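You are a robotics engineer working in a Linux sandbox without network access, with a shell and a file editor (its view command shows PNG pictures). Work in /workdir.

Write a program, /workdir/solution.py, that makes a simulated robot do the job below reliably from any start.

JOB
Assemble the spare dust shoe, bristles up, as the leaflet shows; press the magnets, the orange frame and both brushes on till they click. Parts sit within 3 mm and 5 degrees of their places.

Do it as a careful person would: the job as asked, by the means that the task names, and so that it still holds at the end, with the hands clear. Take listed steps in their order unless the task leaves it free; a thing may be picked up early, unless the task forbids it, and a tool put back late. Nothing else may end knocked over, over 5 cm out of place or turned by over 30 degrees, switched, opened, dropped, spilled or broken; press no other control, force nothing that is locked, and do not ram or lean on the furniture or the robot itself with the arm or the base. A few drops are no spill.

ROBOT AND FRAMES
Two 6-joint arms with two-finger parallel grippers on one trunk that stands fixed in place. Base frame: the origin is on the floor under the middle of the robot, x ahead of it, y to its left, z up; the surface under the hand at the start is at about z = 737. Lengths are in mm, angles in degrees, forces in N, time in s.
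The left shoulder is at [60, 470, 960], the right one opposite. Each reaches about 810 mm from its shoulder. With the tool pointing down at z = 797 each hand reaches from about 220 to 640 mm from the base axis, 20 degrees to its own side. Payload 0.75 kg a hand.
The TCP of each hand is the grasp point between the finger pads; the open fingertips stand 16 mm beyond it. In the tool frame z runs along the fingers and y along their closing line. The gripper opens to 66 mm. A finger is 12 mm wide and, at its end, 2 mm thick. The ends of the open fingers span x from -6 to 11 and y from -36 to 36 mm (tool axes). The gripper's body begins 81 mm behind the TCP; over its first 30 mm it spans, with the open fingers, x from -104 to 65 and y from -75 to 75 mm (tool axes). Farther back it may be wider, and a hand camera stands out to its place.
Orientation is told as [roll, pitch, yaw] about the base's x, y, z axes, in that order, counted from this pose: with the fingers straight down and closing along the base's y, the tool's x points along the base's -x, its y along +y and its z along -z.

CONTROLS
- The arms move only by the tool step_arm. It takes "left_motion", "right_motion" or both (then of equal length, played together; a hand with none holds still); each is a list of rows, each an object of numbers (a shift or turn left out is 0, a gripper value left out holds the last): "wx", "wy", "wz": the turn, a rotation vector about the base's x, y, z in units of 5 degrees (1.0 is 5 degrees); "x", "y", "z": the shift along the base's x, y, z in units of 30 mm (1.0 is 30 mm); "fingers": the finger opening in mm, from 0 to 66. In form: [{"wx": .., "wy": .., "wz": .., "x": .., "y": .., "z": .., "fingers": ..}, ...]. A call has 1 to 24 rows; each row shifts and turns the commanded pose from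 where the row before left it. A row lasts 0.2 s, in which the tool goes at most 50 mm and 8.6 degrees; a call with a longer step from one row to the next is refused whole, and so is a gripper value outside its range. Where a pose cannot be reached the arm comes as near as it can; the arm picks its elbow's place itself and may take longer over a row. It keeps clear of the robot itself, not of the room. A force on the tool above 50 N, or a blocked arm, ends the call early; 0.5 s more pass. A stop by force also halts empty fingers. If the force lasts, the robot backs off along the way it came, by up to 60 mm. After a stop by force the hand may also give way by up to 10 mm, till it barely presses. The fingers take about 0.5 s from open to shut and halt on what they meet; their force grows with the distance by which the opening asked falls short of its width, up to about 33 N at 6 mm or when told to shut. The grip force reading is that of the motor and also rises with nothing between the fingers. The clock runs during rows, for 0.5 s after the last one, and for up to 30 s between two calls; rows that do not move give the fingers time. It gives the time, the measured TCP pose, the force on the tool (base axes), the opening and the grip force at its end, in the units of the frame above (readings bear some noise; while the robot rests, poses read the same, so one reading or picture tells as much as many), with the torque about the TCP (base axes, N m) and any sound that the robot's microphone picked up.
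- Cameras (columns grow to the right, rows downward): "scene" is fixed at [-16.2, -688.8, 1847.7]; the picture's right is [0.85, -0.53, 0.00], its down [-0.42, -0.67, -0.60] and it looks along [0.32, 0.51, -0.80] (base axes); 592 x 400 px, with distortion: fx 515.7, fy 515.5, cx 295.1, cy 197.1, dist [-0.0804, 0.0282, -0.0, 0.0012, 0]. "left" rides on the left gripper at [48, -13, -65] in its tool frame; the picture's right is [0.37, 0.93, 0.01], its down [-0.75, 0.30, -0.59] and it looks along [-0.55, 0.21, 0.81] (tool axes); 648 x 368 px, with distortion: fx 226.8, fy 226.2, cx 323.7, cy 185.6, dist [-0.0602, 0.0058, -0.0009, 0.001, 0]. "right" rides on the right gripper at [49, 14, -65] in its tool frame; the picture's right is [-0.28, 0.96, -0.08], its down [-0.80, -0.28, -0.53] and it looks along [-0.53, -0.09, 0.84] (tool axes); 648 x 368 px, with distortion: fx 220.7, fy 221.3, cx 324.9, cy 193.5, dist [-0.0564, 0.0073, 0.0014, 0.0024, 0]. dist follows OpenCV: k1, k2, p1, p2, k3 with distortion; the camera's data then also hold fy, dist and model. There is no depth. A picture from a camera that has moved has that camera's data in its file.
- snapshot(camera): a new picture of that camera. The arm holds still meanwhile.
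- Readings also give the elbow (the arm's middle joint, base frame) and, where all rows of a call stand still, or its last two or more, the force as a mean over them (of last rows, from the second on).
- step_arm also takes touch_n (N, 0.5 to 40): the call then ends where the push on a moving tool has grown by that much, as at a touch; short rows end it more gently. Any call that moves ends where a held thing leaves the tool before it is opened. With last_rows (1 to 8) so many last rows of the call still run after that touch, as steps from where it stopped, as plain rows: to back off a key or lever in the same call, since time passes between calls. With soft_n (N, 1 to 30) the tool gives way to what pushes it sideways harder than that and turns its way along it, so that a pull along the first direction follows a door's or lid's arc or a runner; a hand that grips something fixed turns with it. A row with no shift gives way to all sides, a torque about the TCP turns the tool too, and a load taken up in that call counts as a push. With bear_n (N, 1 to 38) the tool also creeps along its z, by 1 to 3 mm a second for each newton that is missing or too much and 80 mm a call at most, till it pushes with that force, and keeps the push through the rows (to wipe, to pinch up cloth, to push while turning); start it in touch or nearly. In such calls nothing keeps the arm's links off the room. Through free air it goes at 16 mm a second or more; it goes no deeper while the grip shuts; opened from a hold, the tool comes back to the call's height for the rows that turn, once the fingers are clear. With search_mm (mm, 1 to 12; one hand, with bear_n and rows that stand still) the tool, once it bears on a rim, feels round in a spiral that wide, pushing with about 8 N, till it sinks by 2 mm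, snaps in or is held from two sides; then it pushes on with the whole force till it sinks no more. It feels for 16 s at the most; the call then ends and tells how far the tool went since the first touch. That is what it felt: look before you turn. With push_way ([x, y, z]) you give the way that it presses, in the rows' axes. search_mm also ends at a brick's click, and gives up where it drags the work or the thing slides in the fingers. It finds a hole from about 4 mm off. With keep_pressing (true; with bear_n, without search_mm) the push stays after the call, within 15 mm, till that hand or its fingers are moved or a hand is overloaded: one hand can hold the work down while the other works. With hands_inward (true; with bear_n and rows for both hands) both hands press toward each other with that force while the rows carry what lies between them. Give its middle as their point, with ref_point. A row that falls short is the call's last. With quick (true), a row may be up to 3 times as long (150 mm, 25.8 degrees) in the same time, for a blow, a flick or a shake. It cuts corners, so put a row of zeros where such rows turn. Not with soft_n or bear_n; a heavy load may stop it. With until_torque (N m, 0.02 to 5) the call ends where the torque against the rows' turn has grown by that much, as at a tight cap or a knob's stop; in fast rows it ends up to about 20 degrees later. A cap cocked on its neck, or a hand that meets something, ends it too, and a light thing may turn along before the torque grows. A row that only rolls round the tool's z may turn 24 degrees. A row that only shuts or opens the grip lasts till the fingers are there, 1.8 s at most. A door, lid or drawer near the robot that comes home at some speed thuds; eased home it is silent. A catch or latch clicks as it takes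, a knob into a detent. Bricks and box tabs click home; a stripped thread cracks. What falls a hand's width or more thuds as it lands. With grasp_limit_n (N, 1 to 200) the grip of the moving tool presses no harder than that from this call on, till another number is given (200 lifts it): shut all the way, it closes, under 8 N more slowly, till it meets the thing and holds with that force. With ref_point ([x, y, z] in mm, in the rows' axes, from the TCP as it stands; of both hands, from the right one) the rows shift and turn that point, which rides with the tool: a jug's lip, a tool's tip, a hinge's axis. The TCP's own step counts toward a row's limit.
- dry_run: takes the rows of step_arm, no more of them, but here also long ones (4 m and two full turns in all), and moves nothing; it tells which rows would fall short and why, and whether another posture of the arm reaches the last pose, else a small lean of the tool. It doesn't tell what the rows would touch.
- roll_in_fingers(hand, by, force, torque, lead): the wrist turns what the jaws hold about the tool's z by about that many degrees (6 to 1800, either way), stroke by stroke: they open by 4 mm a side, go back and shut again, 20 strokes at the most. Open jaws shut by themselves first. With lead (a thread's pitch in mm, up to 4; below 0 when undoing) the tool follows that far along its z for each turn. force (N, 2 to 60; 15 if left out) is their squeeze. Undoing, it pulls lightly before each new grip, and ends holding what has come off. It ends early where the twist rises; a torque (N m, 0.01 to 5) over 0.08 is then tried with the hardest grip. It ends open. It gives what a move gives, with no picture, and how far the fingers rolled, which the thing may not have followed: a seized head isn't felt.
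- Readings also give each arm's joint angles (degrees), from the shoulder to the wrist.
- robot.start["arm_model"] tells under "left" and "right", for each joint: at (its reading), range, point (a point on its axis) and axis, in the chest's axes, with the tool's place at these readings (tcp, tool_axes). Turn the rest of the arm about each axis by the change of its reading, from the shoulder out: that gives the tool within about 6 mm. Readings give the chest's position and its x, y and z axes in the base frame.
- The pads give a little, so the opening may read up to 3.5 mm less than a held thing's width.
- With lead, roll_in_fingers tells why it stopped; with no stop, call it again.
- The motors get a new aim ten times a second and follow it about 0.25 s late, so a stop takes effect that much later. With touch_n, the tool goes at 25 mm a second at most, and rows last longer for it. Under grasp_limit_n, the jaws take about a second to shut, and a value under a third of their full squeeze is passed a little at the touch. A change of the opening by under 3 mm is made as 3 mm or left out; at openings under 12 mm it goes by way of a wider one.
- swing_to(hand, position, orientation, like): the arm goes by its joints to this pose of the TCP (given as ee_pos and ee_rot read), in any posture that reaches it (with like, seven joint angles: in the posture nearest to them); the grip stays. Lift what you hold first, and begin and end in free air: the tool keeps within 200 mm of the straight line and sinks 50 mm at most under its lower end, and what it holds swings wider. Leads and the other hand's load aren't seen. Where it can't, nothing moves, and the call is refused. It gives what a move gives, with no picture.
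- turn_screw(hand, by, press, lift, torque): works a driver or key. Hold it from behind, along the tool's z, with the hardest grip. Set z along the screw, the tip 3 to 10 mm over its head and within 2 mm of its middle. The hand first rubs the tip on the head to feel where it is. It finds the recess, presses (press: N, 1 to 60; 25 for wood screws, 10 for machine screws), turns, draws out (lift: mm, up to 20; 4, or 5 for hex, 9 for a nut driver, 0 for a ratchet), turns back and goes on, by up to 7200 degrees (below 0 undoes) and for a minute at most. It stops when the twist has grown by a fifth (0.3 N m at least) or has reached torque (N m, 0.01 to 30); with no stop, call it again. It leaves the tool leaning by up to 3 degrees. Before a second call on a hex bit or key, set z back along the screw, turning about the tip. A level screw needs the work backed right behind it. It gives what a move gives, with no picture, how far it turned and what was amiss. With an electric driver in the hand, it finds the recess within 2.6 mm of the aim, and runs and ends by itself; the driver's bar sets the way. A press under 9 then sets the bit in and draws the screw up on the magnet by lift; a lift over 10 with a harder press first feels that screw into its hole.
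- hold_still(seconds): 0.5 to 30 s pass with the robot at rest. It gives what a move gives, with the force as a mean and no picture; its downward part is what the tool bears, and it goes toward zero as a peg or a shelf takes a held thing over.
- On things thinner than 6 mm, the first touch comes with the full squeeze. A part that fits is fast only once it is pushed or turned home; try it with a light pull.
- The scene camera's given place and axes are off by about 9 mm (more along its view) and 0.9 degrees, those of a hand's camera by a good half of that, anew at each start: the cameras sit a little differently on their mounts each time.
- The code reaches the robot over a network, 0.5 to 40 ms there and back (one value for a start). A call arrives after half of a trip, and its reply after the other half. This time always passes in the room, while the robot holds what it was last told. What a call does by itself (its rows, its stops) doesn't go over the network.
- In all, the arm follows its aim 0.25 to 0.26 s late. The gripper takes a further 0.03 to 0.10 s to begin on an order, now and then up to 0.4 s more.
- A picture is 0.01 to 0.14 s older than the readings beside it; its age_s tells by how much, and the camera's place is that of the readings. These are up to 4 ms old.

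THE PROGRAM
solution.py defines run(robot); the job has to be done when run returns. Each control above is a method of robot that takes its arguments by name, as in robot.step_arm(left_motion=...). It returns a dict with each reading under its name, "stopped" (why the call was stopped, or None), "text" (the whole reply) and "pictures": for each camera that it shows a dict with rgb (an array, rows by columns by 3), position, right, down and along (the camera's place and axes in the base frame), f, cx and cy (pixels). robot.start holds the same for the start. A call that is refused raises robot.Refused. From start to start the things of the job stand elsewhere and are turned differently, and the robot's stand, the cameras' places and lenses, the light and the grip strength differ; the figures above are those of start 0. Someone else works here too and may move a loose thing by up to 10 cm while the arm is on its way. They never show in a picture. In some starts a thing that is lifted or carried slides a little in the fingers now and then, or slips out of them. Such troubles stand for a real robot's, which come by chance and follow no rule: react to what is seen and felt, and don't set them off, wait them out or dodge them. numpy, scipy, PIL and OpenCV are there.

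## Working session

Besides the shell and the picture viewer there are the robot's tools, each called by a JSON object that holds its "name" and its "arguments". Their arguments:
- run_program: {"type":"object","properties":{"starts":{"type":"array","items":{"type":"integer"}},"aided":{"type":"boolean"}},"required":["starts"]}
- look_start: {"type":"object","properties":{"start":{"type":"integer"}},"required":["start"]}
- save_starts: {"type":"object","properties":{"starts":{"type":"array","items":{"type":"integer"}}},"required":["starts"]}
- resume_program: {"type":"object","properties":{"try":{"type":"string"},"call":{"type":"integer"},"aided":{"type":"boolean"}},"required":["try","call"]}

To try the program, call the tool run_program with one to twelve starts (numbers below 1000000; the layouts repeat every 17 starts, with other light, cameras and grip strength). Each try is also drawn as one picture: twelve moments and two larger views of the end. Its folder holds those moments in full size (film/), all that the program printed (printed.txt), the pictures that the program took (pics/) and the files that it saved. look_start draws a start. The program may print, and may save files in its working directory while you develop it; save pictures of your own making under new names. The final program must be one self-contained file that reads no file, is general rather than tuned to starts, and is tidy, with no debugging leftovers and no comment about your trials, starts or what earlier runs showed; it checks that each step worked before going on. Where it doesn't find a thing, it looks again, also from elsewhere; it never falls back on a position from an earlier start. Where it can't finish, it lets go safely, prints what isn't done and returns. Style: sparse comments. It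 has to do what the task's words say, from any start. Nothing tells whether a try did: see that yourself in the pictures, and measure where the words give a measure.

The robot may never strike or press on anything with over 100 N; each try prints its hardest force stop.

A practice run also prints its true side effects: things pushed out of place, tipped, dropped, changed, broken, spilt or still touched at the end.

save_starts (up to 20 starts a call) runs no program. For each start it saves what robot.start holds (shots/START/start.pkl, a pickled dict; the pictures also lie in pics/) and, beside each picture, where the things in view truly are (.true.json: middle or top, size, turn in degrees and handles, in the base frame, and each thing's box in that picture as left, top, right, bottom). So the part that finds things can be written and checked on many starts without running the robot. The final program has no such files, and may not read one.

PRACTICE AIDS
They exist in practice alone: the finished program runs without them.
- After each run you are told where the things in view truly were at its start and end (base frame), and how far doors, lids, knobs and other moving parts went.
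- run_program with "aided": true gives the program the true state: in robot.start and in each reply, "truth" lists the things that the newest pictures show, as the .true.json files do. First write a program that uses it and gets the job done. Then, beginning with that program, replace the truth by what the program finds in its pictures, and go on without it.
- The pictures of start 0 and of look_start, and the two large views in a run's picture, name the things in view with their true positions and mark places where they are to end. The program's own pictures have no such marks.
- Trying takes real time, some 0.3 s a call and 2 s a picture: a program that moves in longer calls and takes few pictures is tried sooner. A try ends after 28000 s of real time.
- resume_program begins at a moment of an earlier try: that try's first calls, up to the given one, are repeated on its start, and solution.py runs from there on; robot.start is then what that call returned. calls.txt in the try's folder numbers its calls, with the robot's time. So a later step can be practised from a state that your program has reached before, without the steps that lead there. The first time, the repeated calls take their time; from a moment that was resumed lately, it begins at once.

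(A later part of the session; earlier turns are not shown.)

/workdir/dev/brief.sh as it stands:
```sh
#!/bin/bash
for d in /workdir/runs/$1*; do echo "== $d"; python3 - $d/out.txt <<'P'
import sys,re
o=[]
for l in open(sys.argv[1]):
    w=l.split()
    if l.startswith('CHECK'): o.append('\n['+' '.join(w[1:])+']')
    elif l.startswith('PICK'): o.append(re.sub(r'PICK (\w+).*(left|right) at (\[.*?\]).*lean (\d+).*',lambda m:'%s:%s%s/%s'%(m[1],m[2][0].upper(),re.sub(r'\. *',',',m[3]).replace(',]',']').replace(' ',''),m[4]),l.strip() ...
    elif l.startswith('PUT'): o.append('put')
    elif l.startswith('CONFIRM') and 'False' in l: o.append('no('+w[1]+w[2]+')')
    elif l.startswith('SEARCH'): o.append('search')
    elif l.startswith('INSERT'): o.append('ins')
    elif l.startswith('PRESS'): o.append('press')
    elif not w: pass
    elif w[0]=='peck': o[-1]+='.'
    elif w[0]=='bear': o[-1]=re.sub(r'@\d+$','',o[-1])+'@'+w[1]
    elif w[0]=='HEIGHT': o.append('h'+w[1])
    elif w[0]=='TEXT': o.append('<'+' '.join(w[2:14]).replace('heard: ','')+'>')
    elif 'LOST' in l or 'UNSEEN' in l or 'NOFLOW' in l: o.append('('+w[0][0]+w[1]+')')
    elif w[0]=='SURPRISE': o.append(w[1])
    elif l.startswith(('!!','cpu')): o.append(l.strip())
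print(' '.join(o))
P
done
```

{"name": "run_program", "arguments": {"starts": [57,54,56,52,58,59,60,61], "aided": true}}

```text
start 57: the program ran to its end; ended at 1181 s after 694 calls; force stops 0; side effects: none; picture: runs/035_start57/film.png
truly, at the start (base frame, mm): dust shoe body middle [545.0, 104.0, 750.0], turned -92.0 degrees; spindle collar middle [573.0, -66.0, 752.0], turned -9.0 degrees; hose grille middle [484.0, 333.0, 752.0], turned -2.0 degrees; magnet plug middle [467.0, -34.0, 748.0], turned -167.0 degrees; magnet plug middle [350.0, -36.0, 748.0], turned 116.0 degrees; brush frame middle [423.0, 138.0, 750.0], turned -89.0 degrees; wide brush middle [589.0, 299.0, 763.0], turned -82.0 degrees; narrow brush middle [449.0, -115.0, 763.0], turned 157.0 degrees; jog wheel middle [521.0, 511.0, 754.0], turned -43.0 degrees; crank handle middle [608.0, 506.0, 753.0], turned -59.0 degrees; selector knob middle [658.0, 436.0, 754.0], turned -147.0 degrees; leaflet middle [773.0, 47.0, 875.0], turned -97.0 degrees
truly, at the end (base frame, mm): dust shoe body middle [490.0, 326.0, 750.0], turned 52.0 degrees; spindle collar middle [467.0, 296.0, 756.0], turned -141.0 degrees; hose grille middle [520.0, 362.0, 762.0], turned 142.0 degrees; magnet plug middle [473.0, 347.0, 759.0], turned -129.0 degrees; magnet plug middle [515.0, 314.0, 759.0], turned -158.0 degrees; brush frame middle [490.0, 326.0, 765.0], turned 52.0 degrees; wide brush middle [465.0, 294.0, 788.0], turned 52.0 degrees; narrow brush middle [520.0, 363.0, 788.0], turned 52.0 degrees; jog wheel middle [521.0, 511.0, 754.0], turned -43.0 degrees; crank handle middle [608.0, 506.0, 753.0], turned -59.0 degrees; front shell middle [594.0, 625.0, 749.0],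 turned -96.0 degrees; selector knob middle [658.0, 436.0, 754.0], turned -147.0 degrees
Trying again: something stands on the free table.
Trying again: the first magnet is not where it was.
Trying again: the left hand lost its hold.
The dust shoe is assembled.

start 54: the program ran to its end; ended at 1367 s after 787 calls; force stops 0; side effects: none; picture: runs/035_start54/film.png
truly, at the start (base frame, mm): dust shoe body middle [556.0, 84.0, 748.0], turned -80.0 degrees; spindle collar middle [479.0, 392.0, 751.0], turned 176.0 degrees; hose grille middle [446.0, -109.0, 751.0], turned -82.0 degrees; magnet plug middle [622.0, -97.0, 746.0], turned -36.0 degrees; magnet plug middle [352.0, -5.0, 746.0], turned -103.0 degrees; brush frame middle [405.0, 101.0, 749.0], turned -86.0 degrees; wide brush middle [540.0, 260.0, 762.0], turned -110.0 degrees; narrow brush middle [537.0, -84.0, 762.0], turned -84.0 degrees
truly, at the end (base frame, mm): dust shoe body middle [471.0, 377.0, 748.0], turned 178.0 degrees; spindle collar middle [509.0, 375.0, 755.0], turned -143.0 degrees; hose grille middle [424.0, 379.0, 760.0], turned -42.0 degrees; magnet plug middle [466.0, 404.0, 757.0], turned -106.0 degrees; magnet plug middle [463.0, 350.0, 757.0], turned -122.0 degrees; brush frame middle [471.0, 377.0, 764.0], turned 178.0 degrees; wide brush middle [513.0, 375.0, 788.0], turned 178.0 degrees; narrow brush middle [423.0, 379.0, 788.0], turned 177.0 degrees; jog wheel middle [494.0, 547.0, 751.0], turned -81.0 degrees; selector knob middle [579.0, 507.0, 751.0], turned -71.0 degrees; front shell middle [528.0, 641.0, 747.0], turned -96.0 degrees; crank handle middle [577.0, 571.0, 751.0], turned -143.0 degrees; controller case middle [483.0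, 757.0, 750.0], turned -83.0 degrees
Trying again: the narrow brush is not home.
Trying again: the narrow brush is not home.
The dust shoe is assembled.

start 56: the program ran to its end; ended at 918 s after 535 calls; force stops 0; side effects: none; picture: runs/035_start56/film.png
truly, at the start (base frame, mm): dust shoe body middle [576.0, 57.0, 746.0], turned -88.0 degrees; spindle collar middle [570.0, 340.0, 749.0], turned -16.0 degrees; hose grille middle [434.0, -20.0, 748.0], turned 64.0 degrees; magnet plug middle [354.0, -135.0, 744.0], turned 19.0 degrees; magnet plug middle [491.0, -193.0, 744.0], turned 160.0 degrees; brush frame middle [426.0, 120.0, 747.0], turned 100.0 degrees; wide brush middle [541.0, -93.0, 760.0], turned 135.0 degrees; narrow brush middle [416.0, 319.0, 760.0], turned 113.0 degrees
truly, at the end (base frame, mm): dust shoe body middle [476.0, 420.0, 746.0], turned 155.0 degrees; spindle collar middle [509.0, 404.0, 753.0], turned 11.0 degrees; hose grille middle [435.0, 439.0, 758.0], turned -114.0 degrees; magnet plug middle [459.0, 399.0, 755.0], turned 17.0 degrees; magnet plug middle [481.0, 446.0, 755.0], turned 69.0 degrees; brush frame middle [476.0, 420.0, 762.0], turned 155.0 degrees; wide brush middle [512.0, 403.0, 784.0], turned 155.0 degrees; narrow brush middle [434.0, 439.0, 784.0], turned 155.0 degrees; jog wheel middle [432.0, 556.0, 750.0], turned -147.0 degrees; selector knob middle [598.0, 490.0, 751.0], turned -137.0 degrees; front shell middle [551.0, 625.0, 746.0], turned -93.0 degrees; selector knob middle [655.0, 438.0, 751.0], turned -107.0 degrees
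The dust shoe is assembled.

start 52: the program ran to its end; ended at 1132 s after 647 calls; force stops 0; side effects: none; picture: runs/035_start52/film.png
truly, at the start (base frame, mm): dust shoe body middle [450.0, 79.0, 741.0], turned -91.0 degrees; spindle collar middle [362.0, 233.0, 744.0], turned -103.0 degrees; hose grille middle [422.0, -123.0, 744.0], turned 21.0 degrees; magnet plug middle [394.0, -57.0, 740.0], turned -61.0 degrees; magnet plug middle [442.0, -77.0, 740.0], turned 155.0 degrees; brush frame middle [324.0, 57.0, 742.0], turned -100.0 degrees; wide brush middle [328.0, -127.0, 756.0], turned -169.0 degrees; narrow brush middle [495.0, 342.0, 756.0], turned 9.0 degrees; leaflet middle [656.0, -1.0, 866.0], turned -101.0 degrees
truly, at the end (base frame, mm): dust shoe body middle [473.0, 272.0, 741.0], turned 87.0 degrees; spindle collar middle [471.0, 234.0, 748.0], turned 116.0 degrees; hose grille middle [475.0, 319.0, 754.0], turned -4.0 degrees; magnet plug middle [446.0, 280.0, 751.0], turned 178.0 degrees; magnet plug middle [500.0, 277.0, 751.0], turned -57.0 degrees; brush frame middle [473.0, 272.0, 758.0], turned 86.0 degrees; wide brush middle [470.0, 231.0, 781.0], turned 86.0 degrees; narrow brush middle [476.0, 320.0, 781.0], turned 86.0 degrees; jog wheel middle [392.0, 496.0, 746.0], turned -57.0 degrees; crank handle middle [456.0, 460.0, 745.0], turned -147.0 degrees; front shell middle [487.0, 587.0, 741.0], turned -107.0 degrees; selector knob middle [531.0, 486.0, 746.0], turned -79.0 degrees; selector knob middle [593.0, 415.0, 746.0], turned -56.0 degrees; controller case middle [487.0, 708.0, 744.0], turned -94.0 degrees
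Trying again: the first magnet is not where it was.
Trying again: the left hand lost its hold.
The dust shoe is assembled.

start 58: the program ran to its end; ended at 891 s after 515 calls; force stops 0; side effects: none; picture: runs/035_start58/film.png
truly, at the start (base frame, mm): dust shoe body middle [496.0, 67.0, 738.0], turned -124.0 degrees; spindle collar middle [351.0, -148.0, 741.0], turned 66.0 degrees; hose grille middle [333.0, 257.0, 741.0], turned 145.0 degrees; magnet plug middle [291.0, -102.0, 736.0], turned -11.0 degrees; magnet plug middle [264.0, -7.0, 736.0], turned -145.0 degrees; brush frame middle [347.0, 28.0, 739.0], turned 96.0 degrees; wide brush middle [489.0, -164.0, 752.0], turned 34.0 degrees; narrow brush middle [456.0, 268.0, 752.0], turned 44.0 degrees; leaflet middle [699.0, 63.0, 863.0], turned -93.0 degrees; selector knob middle [550.0, 401.0, 742.0], turned -114.0 degrees
truly, at the end (base frame, mm): dust shoe body middle [417.0, 391.0, 738.0], turned 39.0 degrees; spindle collar middle [388.0, 367.0, 745.0], turned -31.0 degrees; hose grille middle [455.0, 422.0, 750.0], turned 175.0 degrees; magnet plug middle [405.0, 417.0, 748.0], turned -118.0 degrees; magnet plug middle [440.0, 374.0, 748.0], turned -157.0 degrees; brush frame middle [417.0, 391.0, 755.0], turned 39.0 degrees; wide brush middle [385.0, 365.0, 778.0], turned 39.0 degrees; narrow brush middle [455.0, 422.0, 778.0], turned 39.0 degrees; jog wheel middle [343.0, 547.0, 742.0], turned -134.0 degrees; selector knob middle [533.0, 511.0, 742.0], turned -65.0 degrees; front shell middle [493.0, 610.0, 737.0], turned -94.0 degrees; selector knob middle [550.0, 401.0, 742.0], turned -114.0 degrees; controller case middle [472.0, 732.0, 741.0],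 turned -111.0 degrees
The dust shoe is assembled.

start 59: the program ran to its end; ended at 950 s after 556 calls; force stops 0; side effects: none; picture: runs/035_start59/film.png
truly, at the start (base frame, mm): dust shoe body middle [479.0, -9.0, 752.0], turned -87.0 degrees; spindle collar middle [316.0, 250.0, 755.0], turned -132.0 degrees; hose grille middle [363.0, -242.0, 754.0], turned -166.0 degrees; magnet plug middle [389.0, -189.0, 750.0], turned 64.0 degrees; magnet plug middle [447.0, -139.0, 750.0], turned 176.0 degrees; brush frame middle [357.0, 78.0, 752.0], turned 90.0 degrees; wide brush middle [394.0, 307.0, 766.0], turned 89.0 degrees; narrow brush middle [462.0, -226.0, 766.0], turned 118.0 degrees; crank handle middle [444.0, 429.0, 754.0], turned -47.0 degrees; leaflet middle [687.0, -30.0, 876.0], turned -83.0 degrees; jog wheel middle [329.0, 451.0, 755.0], turned -105.0 degrees; front shell middle [429.0, 530.0, 750.0], turned -90.0 degrees
truly, at the end (base frame, mm): dust shoe body middle [449.0, 236.0, 752.0], turned -82.0 degrees; spindle collar middle [443.0, 275.0, 759.0], turned -20.0 degrees; hose grille middle [456.0, 188.0, 764.0], turned -172.0 degrees; magnet plug middle [477.0, 233.0, 761.0], turned -140.0 degrees; magnet plug middle [422.0, 226.0, 761.0], turned 119.0 degrees; brush frame middle [449.0, 236.0, 768.0], turned -82.0 degrees; wide brush middle [443.0, 278.0, 792.0], turned -82.0 degrees; narrow brush middle [456.0, 188.0, 792.0], turned -82.0 degrees; jog wheel middle [329.0, 451.0, 755.0], turned -105.0 degrees
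Trying again: the left hand lost its hold.
The dust shoe is assembled.

start 60: the program ran to its end; ended at 981 s after 550 calls; force stops 0; side effects: none; picture: runs/035_start60/film.png
truly, at the start (base frame, mm): dust shoe body middle [475.0, 80.0, 757.0], turned 74.0 degrees; spindle collar middle [322.0, 297.0, 760.0], turned 85.0 degrees; hose grille middle [340.0, -166.0, 760.0], turned 20.0 degrees; magnet plug middle [440.0, -190.0, 755.0], turned -59.0 degrees; magnet plug middle [391.0, -172.0, 755.0], turned 130.0 degrees; brush frame middle [341.0, 132.0, 758.0], turned 76.0 degrees; wide brush middle [459.0, 297.0, 771.0], turned -73.0 degrees; narrow brush middle [399.0, -105.0, 771.0], turned -88.0 degrees
truly, at the end (base frame, mm): dust shoe body middle [481.0, 279.0, 757.0], turned -133.0 degrees; spindle collar middle [507.0, 306.0, 764.0], turned -46.0 degrees; hose grille middle [449.0, 244.0, 769.0], turned -178.0 degrees; magnet plug middle [497.0, 256.0, 766.0], turned 17.0 degrees; brush frame middle [481.0, 279.0, 773.0], turned -133.0 degrees; wide brush middle [509.0, 309.0, 796.0], turned -133.0 degrees; narrow brush middle [449.0, 244.0, 796.0], turned -133.0 degrees; jog wheel middle [353.0, 516.0, 761.0], turned -108.0 degrees; crank handle middle [465.0, 489.0, 760.0], turned -74.0 degrees; selector knob middle [495.0, 459.0, 761.0], turned -48.0 degrees; front shell middle [465.0, 625.0, 756.0], turned -93.0 degrees; selector knob middle [555.0, 556.0, 761.0], turned -104.0 degrees; controller case middle [450.0, 727.0, 760.0], turned -86.0 degrees
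Trying again: the fingers missed the body.
The dust shoe is assembled.

start 61: the program ran to its end; ended at 1171 s after 674 calls; force stops 0; side effects: none; picture: runs/035_start61/film.png
truly, at the start (base frame, mm): dust shoe body middle [359.0, 104.0, 743.0], turned -107.0 degrees; spindle collar middle [236.0, 240.0, 746.0], turned -77.0 degrees; hose grille middle [259.0, -147.0, 745.0], turned -49.0 degrees; magnet plug middle [390.0, -95.0, 741.0], turned -43.0 degrees; magnet plug middle [341.0, -227.0, 741.0], turned -32.0 degrees; brush frame middle [241.0, -8.0, 743.0], turned 106.0 degrees; wide brush middle [422.0, -155.0, 756.0], turned -81.0 degrees; narrow brush middle [351.0, 263.0, 756.0], turned 103.0 degrees; leaflet middle [584.0, 57.0, 868.0], turned -84.0 degrees
truly, at the end (base frame, mm): dust shoe body middle [356.0, 110.0, 743.0], turned -109.0 degrees; spindle collar middle [368.0, 145.0, 749.0], turned 128.0 degrees; hose grille middle [342.0, 67.0, 755.0], turned -63.0 degrees; magnet plug middle [379.0, 96.0, 752.0], turned -86.0 degrees; brush frame middle [356.0, 110.0, 758.0], turned -109.0 degrees; wide brush middle [369.0, 148.0, 781.0], turned -109.0 degrees; narrow brush middle [341.0, 67.0, 781.0], turned -109.0 degrees; crank handle middle [321.0, 451.0, 746.0], turned -81.0 degrees; jog wheel middle [257.0, 428.0, 746.0], turned -118.0 degrees; selector knob middle [416.0, 402.0, 747.0], turned -62.0 degrees
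Trying again: the narrow brush does not go in.
The dust shoe is assembled.
```

```bash
cd /workdir && dev/brief.sh 035
```

```text
== /workdir/runs/035_start52

[first magnet 83 level 731.9 scale 0.971] narrow:L[496,342]/0 put body:L[449,78]/0 put first:R[392,-58]/0 (t#31) !! Trying again: the first magnet is not where it was. 
[recover 137] no(#39first) first:R[450,-38]/9 put first:L[393,-6]/44 put first:L[414,186]/0 ins. <snap>@8 
[second magnet 233] second:R[440,-79]/34 put second:L[441,48]/0 ins... <snap>@8 
[collar 295] collar:L[360,232]/0 ins...@8 press@8 h1.5 
[grille 354] grille:R[420,-124]/12 put grille:L[408,30]/0 ins..@8 press@8 h1.6 
[frame 419] frame:L[322,57]/0 <stopped in row 4 (left hand): the held thing left the tool;> !! Trying again: the left hand lost its hold. 
[recover 435] frame:L[324,55]/0 ins (t#93). (t#94)..@8 press (t#97) (t#97)@17 <snap>@24 h1.6 
[wide brush 519] wide:R[323,-128]/0 put wide:L[387,-24]/0 ins..@8 press@8 <snap>@17 h-11.0 
[narrow brush 595] narrow:L[381,387]/0 ins.@8 press@8 <snap>@17 h-13.1 !! The dust shoe is assembled. cpu 83 MB 501
== /workdir/runs/035_start54

[first magnet 77 level 739.7 scale 0.974] collar:L[482,390]/0 put body:L[557,82]/12 put first:R[353,-5]/0 put first:L[432,-54]/44 put first:L[498,180]/0 ins. <snap>@8 <pop> press <snap> h-0.0 
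[second magnet 204] narrow:R[537,-89]/0 put second:R[621,-100]/34 put second:R[537,-114]/9 put second:L[357,-18]/0 ins. <snap>@8 
[collar 300] collar:L[447,276]/0 ins.@8 press@8 h-0.2 
[grille 341] narrow:L[447,-36]/12 put grille:R[446,-110]/0 put grille:L[405,-33]/12 put grille:L[456,279]/0 ins.@8 press@8 h-0.0 
[frame 443] frame:L[407,100]/0 ins. <snap>@8 
[wide brush 470] wide:L[541,256]/0 ins. (h#89)........@8 press <snap>@8 h-12.7 
[narrow brush 581] narrow:L[492,201]/0 ins.@8 press h-inf !! Trying again: the narrow brush is not home. 
[recover 619] narrow:L[411,377]/0 put narrow:L[441,240]/0 ins.@8 press h-inf !! Trying again: the narrow brush is not home. 
[recover 701] narrow:L[417,377]/0 (h#133) put (h#134) narrow:L[459,267]/0 ins.. <snap>@8 !! The dust shoe is assembled. cpu 101 MB 547
== /workdir/runs/035_start56

[first magnet 77 level 737.9 scale 0.926] body:L[571,62]/12 put first:R[352,-132]/44 put first:L[381,30]/0 ins...... <snap>.@8 
[second magnet 190] second:R[489,-189]/34 put second:L[432,93]/0 ins.. <snap>.@8 
[collar 255] collar:L[564,345]/0 ins.@8 press@8 h0.7 
[grille 295] grille:L[430,-14]/12 put grille:L[516,213]/0 ins.@8 press@8 h1.0 
[frame 359] frame:L[421,125]/0 ins. (t#69).@8 press (t#71)@30 <snap>@35 h0.3 
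[wide brush 413] wide:R[536,-85]/0 (h#74) put wide:L[399,0]/0 ins.@8 press <snap>@8 h-10.5 
[narrow brush 486] narrow:L[408,326]/0 ins.@8 press <snap>@8 h-13.1 !! The dust shoe is assembled. cpu 73 MB 416
== /workdir/runs/035_start57

[first magnet 78 level 741.2 scale 0.952] body:L[541,114]/12 put #25 !! Trying again: something stands on the free table. put 
[recover 104] no(#34wide) grille:L[477,342]/0 put body:L[573,186]/0 put first:L[466,-25]/34 put first:L[408,357]/0 (t#48) !! Trying again: the first magnet is not where it was. 
[recover 202] first:L[403,358]/0 ins <snap>.@8 
[second magnet 254] second:L[348,-28]/0 put second:L[525,219]/34 put second:L[423,369]/0 ins....... <snap>@8 
[collar 368] collar:R[572,-56]/24 put collar:L[408,18]/0 ins.@8 press@8 h-0.3 
[grille 437] grille:L[567,276]/0 ins.@8 press@8 h-0.8 
[frame 478] frame:L[419,146]/0 ins <stopped in row 5 (left hand): the held thing left the tool;> !! Trying again: the left hand lost its hold. 
[recover 495] frame:L[426,145]/0 ins.@8 press@8 <snap>@17 h-0.5 
[wide brush 561] wide:L[660,357]/0 ins..@8 press <snap>@8 h-16.1 
[narrow brush 618] narrow:R[445,-106]/0 put narrow:L[414,6]/0 ins... <snap>@8 !! The dust shoe is assembled. cpu 92 MB 504
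== /workdir/runs/035_start58

[first magnet 78 level 730.4 scale 0.986] body:L[494,70]/12 put first:R[291,-99]/18 put first:L[420,-72]/34 put first:L[381,243]/0 ins.. <snap>@8 
[second magnet 168] second:L[263,-4]/18 put second:L[396,141]/34 put second:L[426,33]/0 ins. <snap>@8 
[collar 232] collar:R[351,-146]/24 put collar:L[438,51]/0 ins.@8 press@8 h0.2 
[grille 300] grille:L[331,259]/0 ins.@8 press@8 h-0.1 
[frame 339] frame:L[346,30]/0 ins.@8 press@24 <snap>@30 h-0.3 
[wide brush 383] wide:R[492,-160]/0 put wide:L[396,-9]/0 ins.@8 press@17 <snap>@24 h-16.2 
[narrow brush 457] narrow:L[456,274]/0 ins..@8 press@24 <snap>@30 h-15.7 !! The dust shoe is assembled. cpu 75 MB 503
== /workdir/runs/035_start59

[first magnet 80 level 742.2 scale 0.983] wide:L[395,309]/0 put body:L[479,-9]/12 put first:R[390,-190]/44 put first:L[453,69]/0 ins... <snap>@8 
[second magnet 184] second:R[448,-141]/0 put second:R[435,-90]/44 put second:L[441,66]/0 ins.. <snap>@8 
[collar 254] collar:L[316,248]/0 ins.@8 press@8 h0.7 
[grille 298] grille:R[364,-243]/24 put grille:L[444,33]/0 ins.@8 press@8 h0.6 
[frame 353] frame:L[357,77]/0 <stopped in row 4 (left hand): the held thing left the tool;> !! Trying again: the left hand lost its hold. 
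[recover 367] frame:L[359,77]/0 ins.@8 press@17 <snap>@24 h0.6 
[wide brush 434] wide:L[573,273]/0 ins.@8 press@17 <snap>@24 h-13.1 
[narrow brush 483] narrow:R[462,-225]/0 put narrow:L[402,0]/0 ins.@8 press@8 <snap>@17 h-14.4 !! The dust shoe is assembled. cpu 73 MB 512
== /workdir/runs/035_start60

[first magnet 78 level 747.8 scale 0.962] wide:L[458,296]/0 put body:L[474,81]/0 !! Trying again: the fingers missed the body. 
[recover 112] body:L[475,83]/0 put first:R[439,-189]/0 put first:L[357,-18]/44 put first:L[426,117]/0 ins. <snap>@8 
[second magnet 227] second:R[392,-170]/0 put second:L[399,-36]/39 put second:L[438,48]/0 ins. <snap>@8 
[collar 292] collar:L[321,299]/0 ins.@8 press@8 h1.0 
[grille 336] grille:R[340,-164]/0 put grille:L[369,12]/0 ins.@8 press@8 h1.1 
[frame 397] frame:L[340,134]/0 ins.@8 press@8 <snap>@17 h1.0 
[wide brush 444] wide:L[384,405]/0 ins.@8 press@8 <snap>@17 h-11.6 
[narrow brush 494] narrow:R[398,-106]/0 put narrow:L[405,6]/0 ins. <snap>@8 !! The dust shoe is assembled. cpu 78 MB 416
== /workdir/runs/035_start61

[first magnet 80 level 735.5 scale 0.925] first:R[389,-98]/0 put first:L[336,-27]/34 put first:L[402,339]/0 ins. <snap>@8 
[second magnet 146] second:R[340,-230]/0 put second:L[342,-102]/44 put second:L[330,-21]/0 ins..@8 <snap> 
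[collar 222] collar:L[239,239]/24 (h#45) ins.@8 press@8 h0.7 
[grille 264] grille:R[258,-149]/12 put grille:L[360,-15]/0 ins.@8 press@8 h1.0 
[frame 330] frame:L[241,-9]/24 put frame:L[357,-48]/0 ins.@8 press@17 <snap>@24 h1.2 
[wide brush 393] wide:R[421,-161]/0 put wide:L[372,-63]/0 ins.@8 press (t#79) (t#79)@8 <snap>@17 h-12.4 
[narrow brush 462] narrow:L[353,264]/0 ins......... (h#94)... (t#97). (t#98). !! Trying again: the narrow brush does not go in. put 
[recover 589] narrow:L[361,-47]/0 ins...... <snap>@8 !! The dust shoe is assembled. cpu 87 MB 513
```

```bash
cd /workdir && sed -n '/CHECKPOINT narrow/,$p' runs/035_start54/out.txt | cut -c1-150 | head -120
```

```text
CHECKPOINT narrow brush 581 
PICK narrow brush left at [492. 201.] grip [118. -19.   1.] lean 0 call 581
   track #99 narrow brush  [-1.09  1.23 -0.4 ] share 0.98 n 97 
   track #100 narrow brush  [ 0.22 -0.16  0.05] share 1.00 n 73 
   settle x1 [-0.36  0.71  0.17  0.07  0.12 -0.15]
   held #101 [-0.39 -0.41 -0.46  0.66  1.14 -0.19]
   width 9.7 closed 9.0 lifted 9.0
INSERT narrow brush call 594
   held #102 [ 1.24  0.53  0.74 -0.25 -1.47 -1.32] flow
   track #102 frame  [ 1.01 -0.89  0.69] share 0.83 n 45 
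   held #103 [ 0.    0.03 -0.01 -0.03 -0.   -0.01] flow
   track #103 frame  [-0.13  0.13 -0.01] share 0.78 n 40 
   settle x4 [ 1.86 -0.42  1.17 -0.06 -0.4   0.04]
   peck [ 1.57 -1.49 -3.45 -0.08 -0.46 -0.24] F 6
   bear 8 [ 1.53 -0.67 -9.58 -0.22 -1.02 -0.17] F 12 open 9.0
PRESS narrow brush 82 call 614
   track #104 frame  [ 6.26 -0.9  -1.24] share 0.80 n 81 
   HEIGHT -inf
!! Trying again: the narrow brush is not home.
CHECKPOINT recover 619 
CONFIRM #111 frame [468. 376.] True Frame [468.8 375.7 759.2] dz 15.6 tilt 0.0
CONFIRM #112 narrow brush [417. 379.] True Brush [411.3 377.5 772.4] dz 38.4 tilt 6.2
PICK narrow brush left at [411. 377.] grip [70. 39.  1.] lean 0 call 645
   track #113 narrow brush  [ 0.38  0.59 -0.17] share 0.91 n 100 
   track #114 narrow brush  [-0.11 -0.24 -0.06] share 0.91 n 98 
   settle x4 [ 1.15  0.12  0.37 -0.13 -0.27  0.16]
   held #115 [-0.06  0.24 -0.25 -0.37 -0.14 -0.6 ]
   width 9.7 closed 8.0 lifted 8.0
PUT narrow brush [441. 240.] 165
   held #116 [ 0.03 -0.03  0.02  0.22  0.04  0.14] flow
PICK narrow brush left at [441. 240.] grip [118. -19.   1.] lean 0 call 667
   track #117 narrow brush  [-0.37  0.04 -0.34] share 0.87 n 73 
   track #118 narrow brush  [-0.08 -0.09 -0.06] share 0.85 n 61 
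   settle x3 [-0.77  1.04  0.68  0.07  0.16  0.1 ]
   held #119 [-0.3   0.02  0.11  0.49  0.11 -0.69]
   width 9.7 closed 9.0 lifted 9.0
INSERT narrow brush call 681
   held #120 [-0.05 -0.07  0.02  0.21  0.   -0.23] flow
   track #120 frame  [-1.36 -0.02 -0.01] share 0.79 n 46 
   held #121 [-0.    0.04 -0.04 -0.03 -0.   -0.04] flow
   track #121 frame  [0.1  0.01 0.15] share 0.72 n 39 
   settle x2 [-0.14  0.65  0.39 -0.13 -0.01 -0.29]
   peck [ 0.63 -0.57 -4.24  0.09 -0.14  0.18] F 8
   bear 8 [ 2.24 -1.66 -9.09 -0.31 -1.17 -0.07] F 10 open 9.0
PRESS narrow brush 82 call 696
   track #122 frame  [ 5.39 -1.08 -1.  ] share 0.83 n 77 
   HEIGHT -inf
!! Trying again: the narrow brush is not home.
CHECKPOINT recover 701 
CONFIRM #129 frame [473. 375.] True Frame [473.  374.8 759.2] dz 15.6 tilt 0.0
CONFIRM #130 narrow brush [422. 378.] True Brush [417.4 377.  775.5] dz 41.0 tilt 6.0
PICK narrow brush left at [417. 377.] grip [86. 37.  1.] lean 0 call 727
   track #131 narrow brush  [ 0.97 -0.46  1.18] share 0.76 n 82 
   track #132 narrow brush  [-0.02 -0.38  0.55] share 0.67 n 74 
   settle x1 [-0.18  0.56  0.03 -0.17 -0.01 -0.  ]
   held #133 UNSEEN
   width 9.7 closed 8.6 lifted 8.6
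PUT narrow brush [459. 267.] 161
   held #134 UNSEEN
PICK narrow brush left at [459. 267.] grip [118. -19.   1.] lean 0 call 746
   track #135 narrow brush  [-4.76 -2.04  8.42] share 0.86 n 90 
   track #136 narrow brush  [0.41 0.1  0.21] share 0.86 n 63 
   settle x1 [ 1.07  0.56  1.   -0.12 -0.08 -0.08]
   held #137 [-0.96 -0.56 -0.16  0.13  0.15 -0.73]
   width 9.7 closed 9.0 lifted 9.0
INSERT narrow brush call 758
   held #138 [-0.08 -0.03 -0.01 -0.1  -0.11 -0.19] flow
   track #138 frame  [-0.73 -0.29  0.55] share 0.80 n 45 
   held #139 [ 0.03  0.01  0.01 -0.05  0.04 -0.04] flow
   track #139 frame  [ 0.29  0.02 -0.29] share 0.75 n 41 
   settle x4 [-1.25  0.69 -0.84  0.28  0.33 -0.06]
   peck [ 1.74 -1.29 -2.98 -0.16 -0.36 -0.2 ] F 7
   held #140 [-0.19 -0.17  0.2   1.02 -1.66 -0.11] flow
   track #140 frame  [ 1.26 -0.1  -0.75] share 0.69 n 37 
   settle x4 [-0.99  0.66 -0.33 -0.13  0.19 -0.11]
   peck [ 2.63 -0.96 -2.65 -0.19 -0.43 -0.02] F 4
   TEXT t=1357 heard: snap
   bear 8 [  1.88  -0.57 -10.74  -0.13  -0.11  -0.2 ] F 15 open 9.0
!! The dust shoe is assembled.
cpu 101 MB 547
```

```bash
cd /workdir && sed -n '/CHECKPOINT narrow/,$p' runs/035_start61/out.txt | grep -v settle | cut -c1-130 | head -100; cat dev/see.py
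```

```text
CHECKPOINT narrow brush 462 
PICK narrow brush left at [353. 264.] grip [117.   0.   1.] lean 0 call 462
   track #81 narrow brush  [-0.16 -0.22  0.2 ] share 0.62 n 64 
   track #82 narrow brush  [ 0.09 -0.08  0.06] share 0.75 n 55 
   held #83 [ 0.09 -0.36  0.22  0.36 -0.6   1.5 ]
   width 9.3 closed 8.8 lifted 8.8
INSERT narrow brush call 475
   held #84 [-0.28  0.25  0.   -0.23 -0.42  0.03] flow
   track #84 frame  [-0.18  0.38  0.92] share 0.80 n 37 
   held #85 [-0.   -0.11 -0.11  0.12  0.   -0.05] flow
   track #85 frame  [-0.05  0.17 -0.06] share 0.82 n 23 
   peck [ 1.15 -1.19 -2.46 -0.46  0.05  0.18] F 5
   held #86 [-0.19  0.19  0.02 -1.64 -1.59 -0.05] flow
   track #86 frame  [-0.37 -0.08 -0.03] share 0.79 n 22 
   peck [-0.95 -1.39 -2.99 -0.26 -0.17  0.06] F 5
   held #87 [-0.38  0.17 -0.15 -1.5  -1.89  0.  ] flow
   track #87 frame  [-0.27  0.25 -0.98] share 0.81 n 21 
   peck [-0.49 -0.79 -1.22 -0.05 -0.22  0.08] F 6
   held #88 [ 0.06  0.44 -0.7  -0.69  0.43 -1.26] flow
   track #88 frame  [-0.29  0.33 -0.25] share 0.97 n 38 
   peck [ 0.84  0.03 -2.18 -0.08 -0.05 -0.38] F 6
   held #89 [ 0.02  0.01  0.05 -0.28 -0.32  0.2 ] flow
   track #89 frame  [ 0.25  0.41 -0.04] share 0.90 n 35 
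   peck [ 0.62 -1.37 -1.64 -0.32 -0.1   0.18] F 7
   held #90 [-0.09  0.05 -0.   -0.17 -0.21 -0.16] flow
   track #90 frame  [-0.    0.78 -0.51] share 0.85 n 34 
   peck [ 1.72 -1.08 -0.93 -0.37 -0.34  0.06] F 5
   held #91 [ 0.01 -0.05 -0.03  0.39  0.1   0.04] flow
   track #91 frame  [-0.47  0.39 -0.31] share 0.81 n 29 
   peck [ 1.06 -2.04 -1.5  -0.5  -0.4   0.19] F 6
   held #92 [-0.01  0.05  0.07 -0.26 -0.08 -0.11] flow
   track #92 frame  [-0.07  0.75 -0.28] share 0.78 n 25 
   peck [-0.16 -0.8  -1.54 -0.26 -0.24  0.19] F 7
   held #93 [-0.05  0.04  0.05 -0.28 -0.19  0.09] flow
   track #93 frame  [ 0.07  0.02 -0.34] share 0.93 n 37 
   peck [ 1.31 -0.91 -1.1  -0.24 -0.27  0.1 ] F 7
   held #94 [ 0.65 -0.26 -2.6   0.05  5.97 -0.13] NOFLOW
   track #94 frame  [-0.13  0.65 -0.03] share 0.75 n 27 
   peck [ 1.17 -2.05 -0.44 -0.42 -0.34 -0.07] F 6
   held #95 [ 0.28  0.25 -0.15 -1.06  2.11 -0.03] flow
   track #95 frame  [0.5  0.03 0.53] share 0.88 n 21 
   peck [-0.08 -0.21 -1.   -0.04 -0.1   0.03] F 6
   held #96 [ 0.3  -0.1  -0.06  0.27  1.72 -0.08] flow
   track #96 frame  [-0.26  0.33 -0.01] share 0.70 n 19 
   peck [ 0.44 -0.66 -1.42 -0.22 -0.05  0.07] F 7
   held #97 [ 0.27  0.05  0.02 -0.01  1.59 -0.02] flow
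   track #97 frame  LOST share 0.67 n 16 
   track #97 body  [-1.87 -1.06 -1.33] share 0.80 n 36 
   peck [ 0.91  0.75 -1.89 -0.33 -0.24  0.14] F 6
   held #98 [ 0.25  0.   -0.06  0.01  1.69 -0.01] flow
   track #98 frame  LOST share 0.65 n 15 
   track #98 body  [ 0.2  -0.29 -1.13] share 0.74 n 14 
   peck [ 0.39 -1.65 -1.51 -0.34 -0.3  -0.  ] F 6
!! Trying again: the narrow brush does not go in.
PUT narrow brush [363. -45.] 143
   held #100 [ 0.6  -0.28 -0.01  0.55  1.87 -0.19] flow
CHECKPOINT recover 589 
CONFIRM #107 narrow brush [363. -45.] True Brush [360.8 -47.2 739.2] dz 0.0 tilt 0.0
PICK narrow brush left at [361. -47.] grip [115.  -9.   1.] lean 0 call 611
   track #108 narrow brush  [ 0.04 -0.77 -0.11] share 0.57 n 60 
   track #109 narrow brush  [-0.17  0.1  -0.07] share 0.74 n 61 
   held #110 [ 1.05 -0.01  0.23 -0.09 -0.34  1.93]
   width 9.3 closed 8.6 lifted 8.6
INSERT narrow brush call 624
   held #111 [-0.23  0.25 -0.   -0.39 -0.33  0.  ] flow
   track #111 frame  [1.32 2.6  1.19] share 0.72 n 58 
   held #112 [ 0.04 -0.02  0.   -0.01 -0.    0.02] flow
   track #112 frame  [ 0.33 -0.22  1.08] share 0.70 n 51 
   peck [ 0.73 -0.69 -2.88 -0.17 -0.3   0.11] F 6
   held #113 [-0.54  0.07 -0.06 -1.18  0.29 -1.24] flow
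   track #113 frame  [-0.11  0.41  0.21] share 0.78 n 42 
   peck [ 0.37 -1.13 -2.18 -0.12  0.06  0.  ] F 6
   held #114 [ 0.05  0.04  0.    0.02  0.04 -0.28] flow
   track #114 frame  [ 0.    0.1  -0.02] share 0.76 n 53 
   peck [ 0.6   0.16 -3.49 -0.11  0.   -0.18] F 4
   held #115 [ 0.06 -0.03 -0.03  0.08  0.06  0.14] flow
   track #115 frame  [-0.03 -0.18  0.31] share 0.81 n 56 
   peck [ 0.8  -0.23 -1.86 -0.1  -0.18  0.16] F 6
   held #116 [ 0.01 -0.11 -0.12  0.    0.12  0.08] flow
   track #116 frame  [-0.05  0.65 -0.33] share 0.75 n 57 
   peck [ 1.07 -1.65 -1.93 -0.14  0.03 -0.03] F 6
   held #117 [-0.15  0.28  0.01 -0.69 -1.03 -0.76] flow
   track #117 frame  [ 0.12 -0.04  0.04] share 0.75 n 59 
   peck [ 1.01  0.43 -3.79 -0.2  -0.   -0.03] F 3
   TEXT t=1160 heard: snap
   bear 8 [ -0.39  -0.34 -11.11  -0.65  -0.54   0.2 ] F 11 open 8.8
!! The dust shoe is assembled.
cpu 87 MB 513
# see.py run cols scale crop  [run/]idx[:part] ...
from lib import *
run=sys.argv[1]; R={}; cols,sc,crop=int(sys.argv[2]),float(sys.argv[3]),int(sys.argv[4]); ims=[]
for a in sys.argv[5:]:
    if '/' in a: r,a=a.split('/'); run=r if '_' in r else run[:9]+r
    if run not in R: R={run:replay(run)}
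    i,*n=a.split(':'); v=R[run][int(i)]; ps=[p for k in n for m,p in v.parts.items() if m.startswith(k.lstrip('-').replace('_',' '))]
    class N:
        middle=np.zeros(3)
        def outline(s,e): return (np.zeros((0,3)),)*3
    if n and n[0][0]=='-': ps=[Part('x',N(),1,shift(*ps[0].place))] if ps else []
    if n and n[0][0]=='@': ps=[Part('x',N(),1,shift(*map(float,n[0][1:].split(',')),v.level+6))]
    im=np.ascontiguousarray(overlay(v,ps,list(v.parts.values()),sc,crop if ps else None)[::-1,::-1]); cv2.putText(im,run[9:]+'/'+i,(4,16),0,.55,(255,255,0),2); ims.append(im)
mont(ims,cols)
```

```bash
cd /workdir/dev && python3 see.py 035_start54 2 1.5 0 103:narrow:frame 104:narrow:frame 121:narrow:frame 122:narrow:frame 139:narrow:frame 140:narrow:frame
```

```text
(no output)
```

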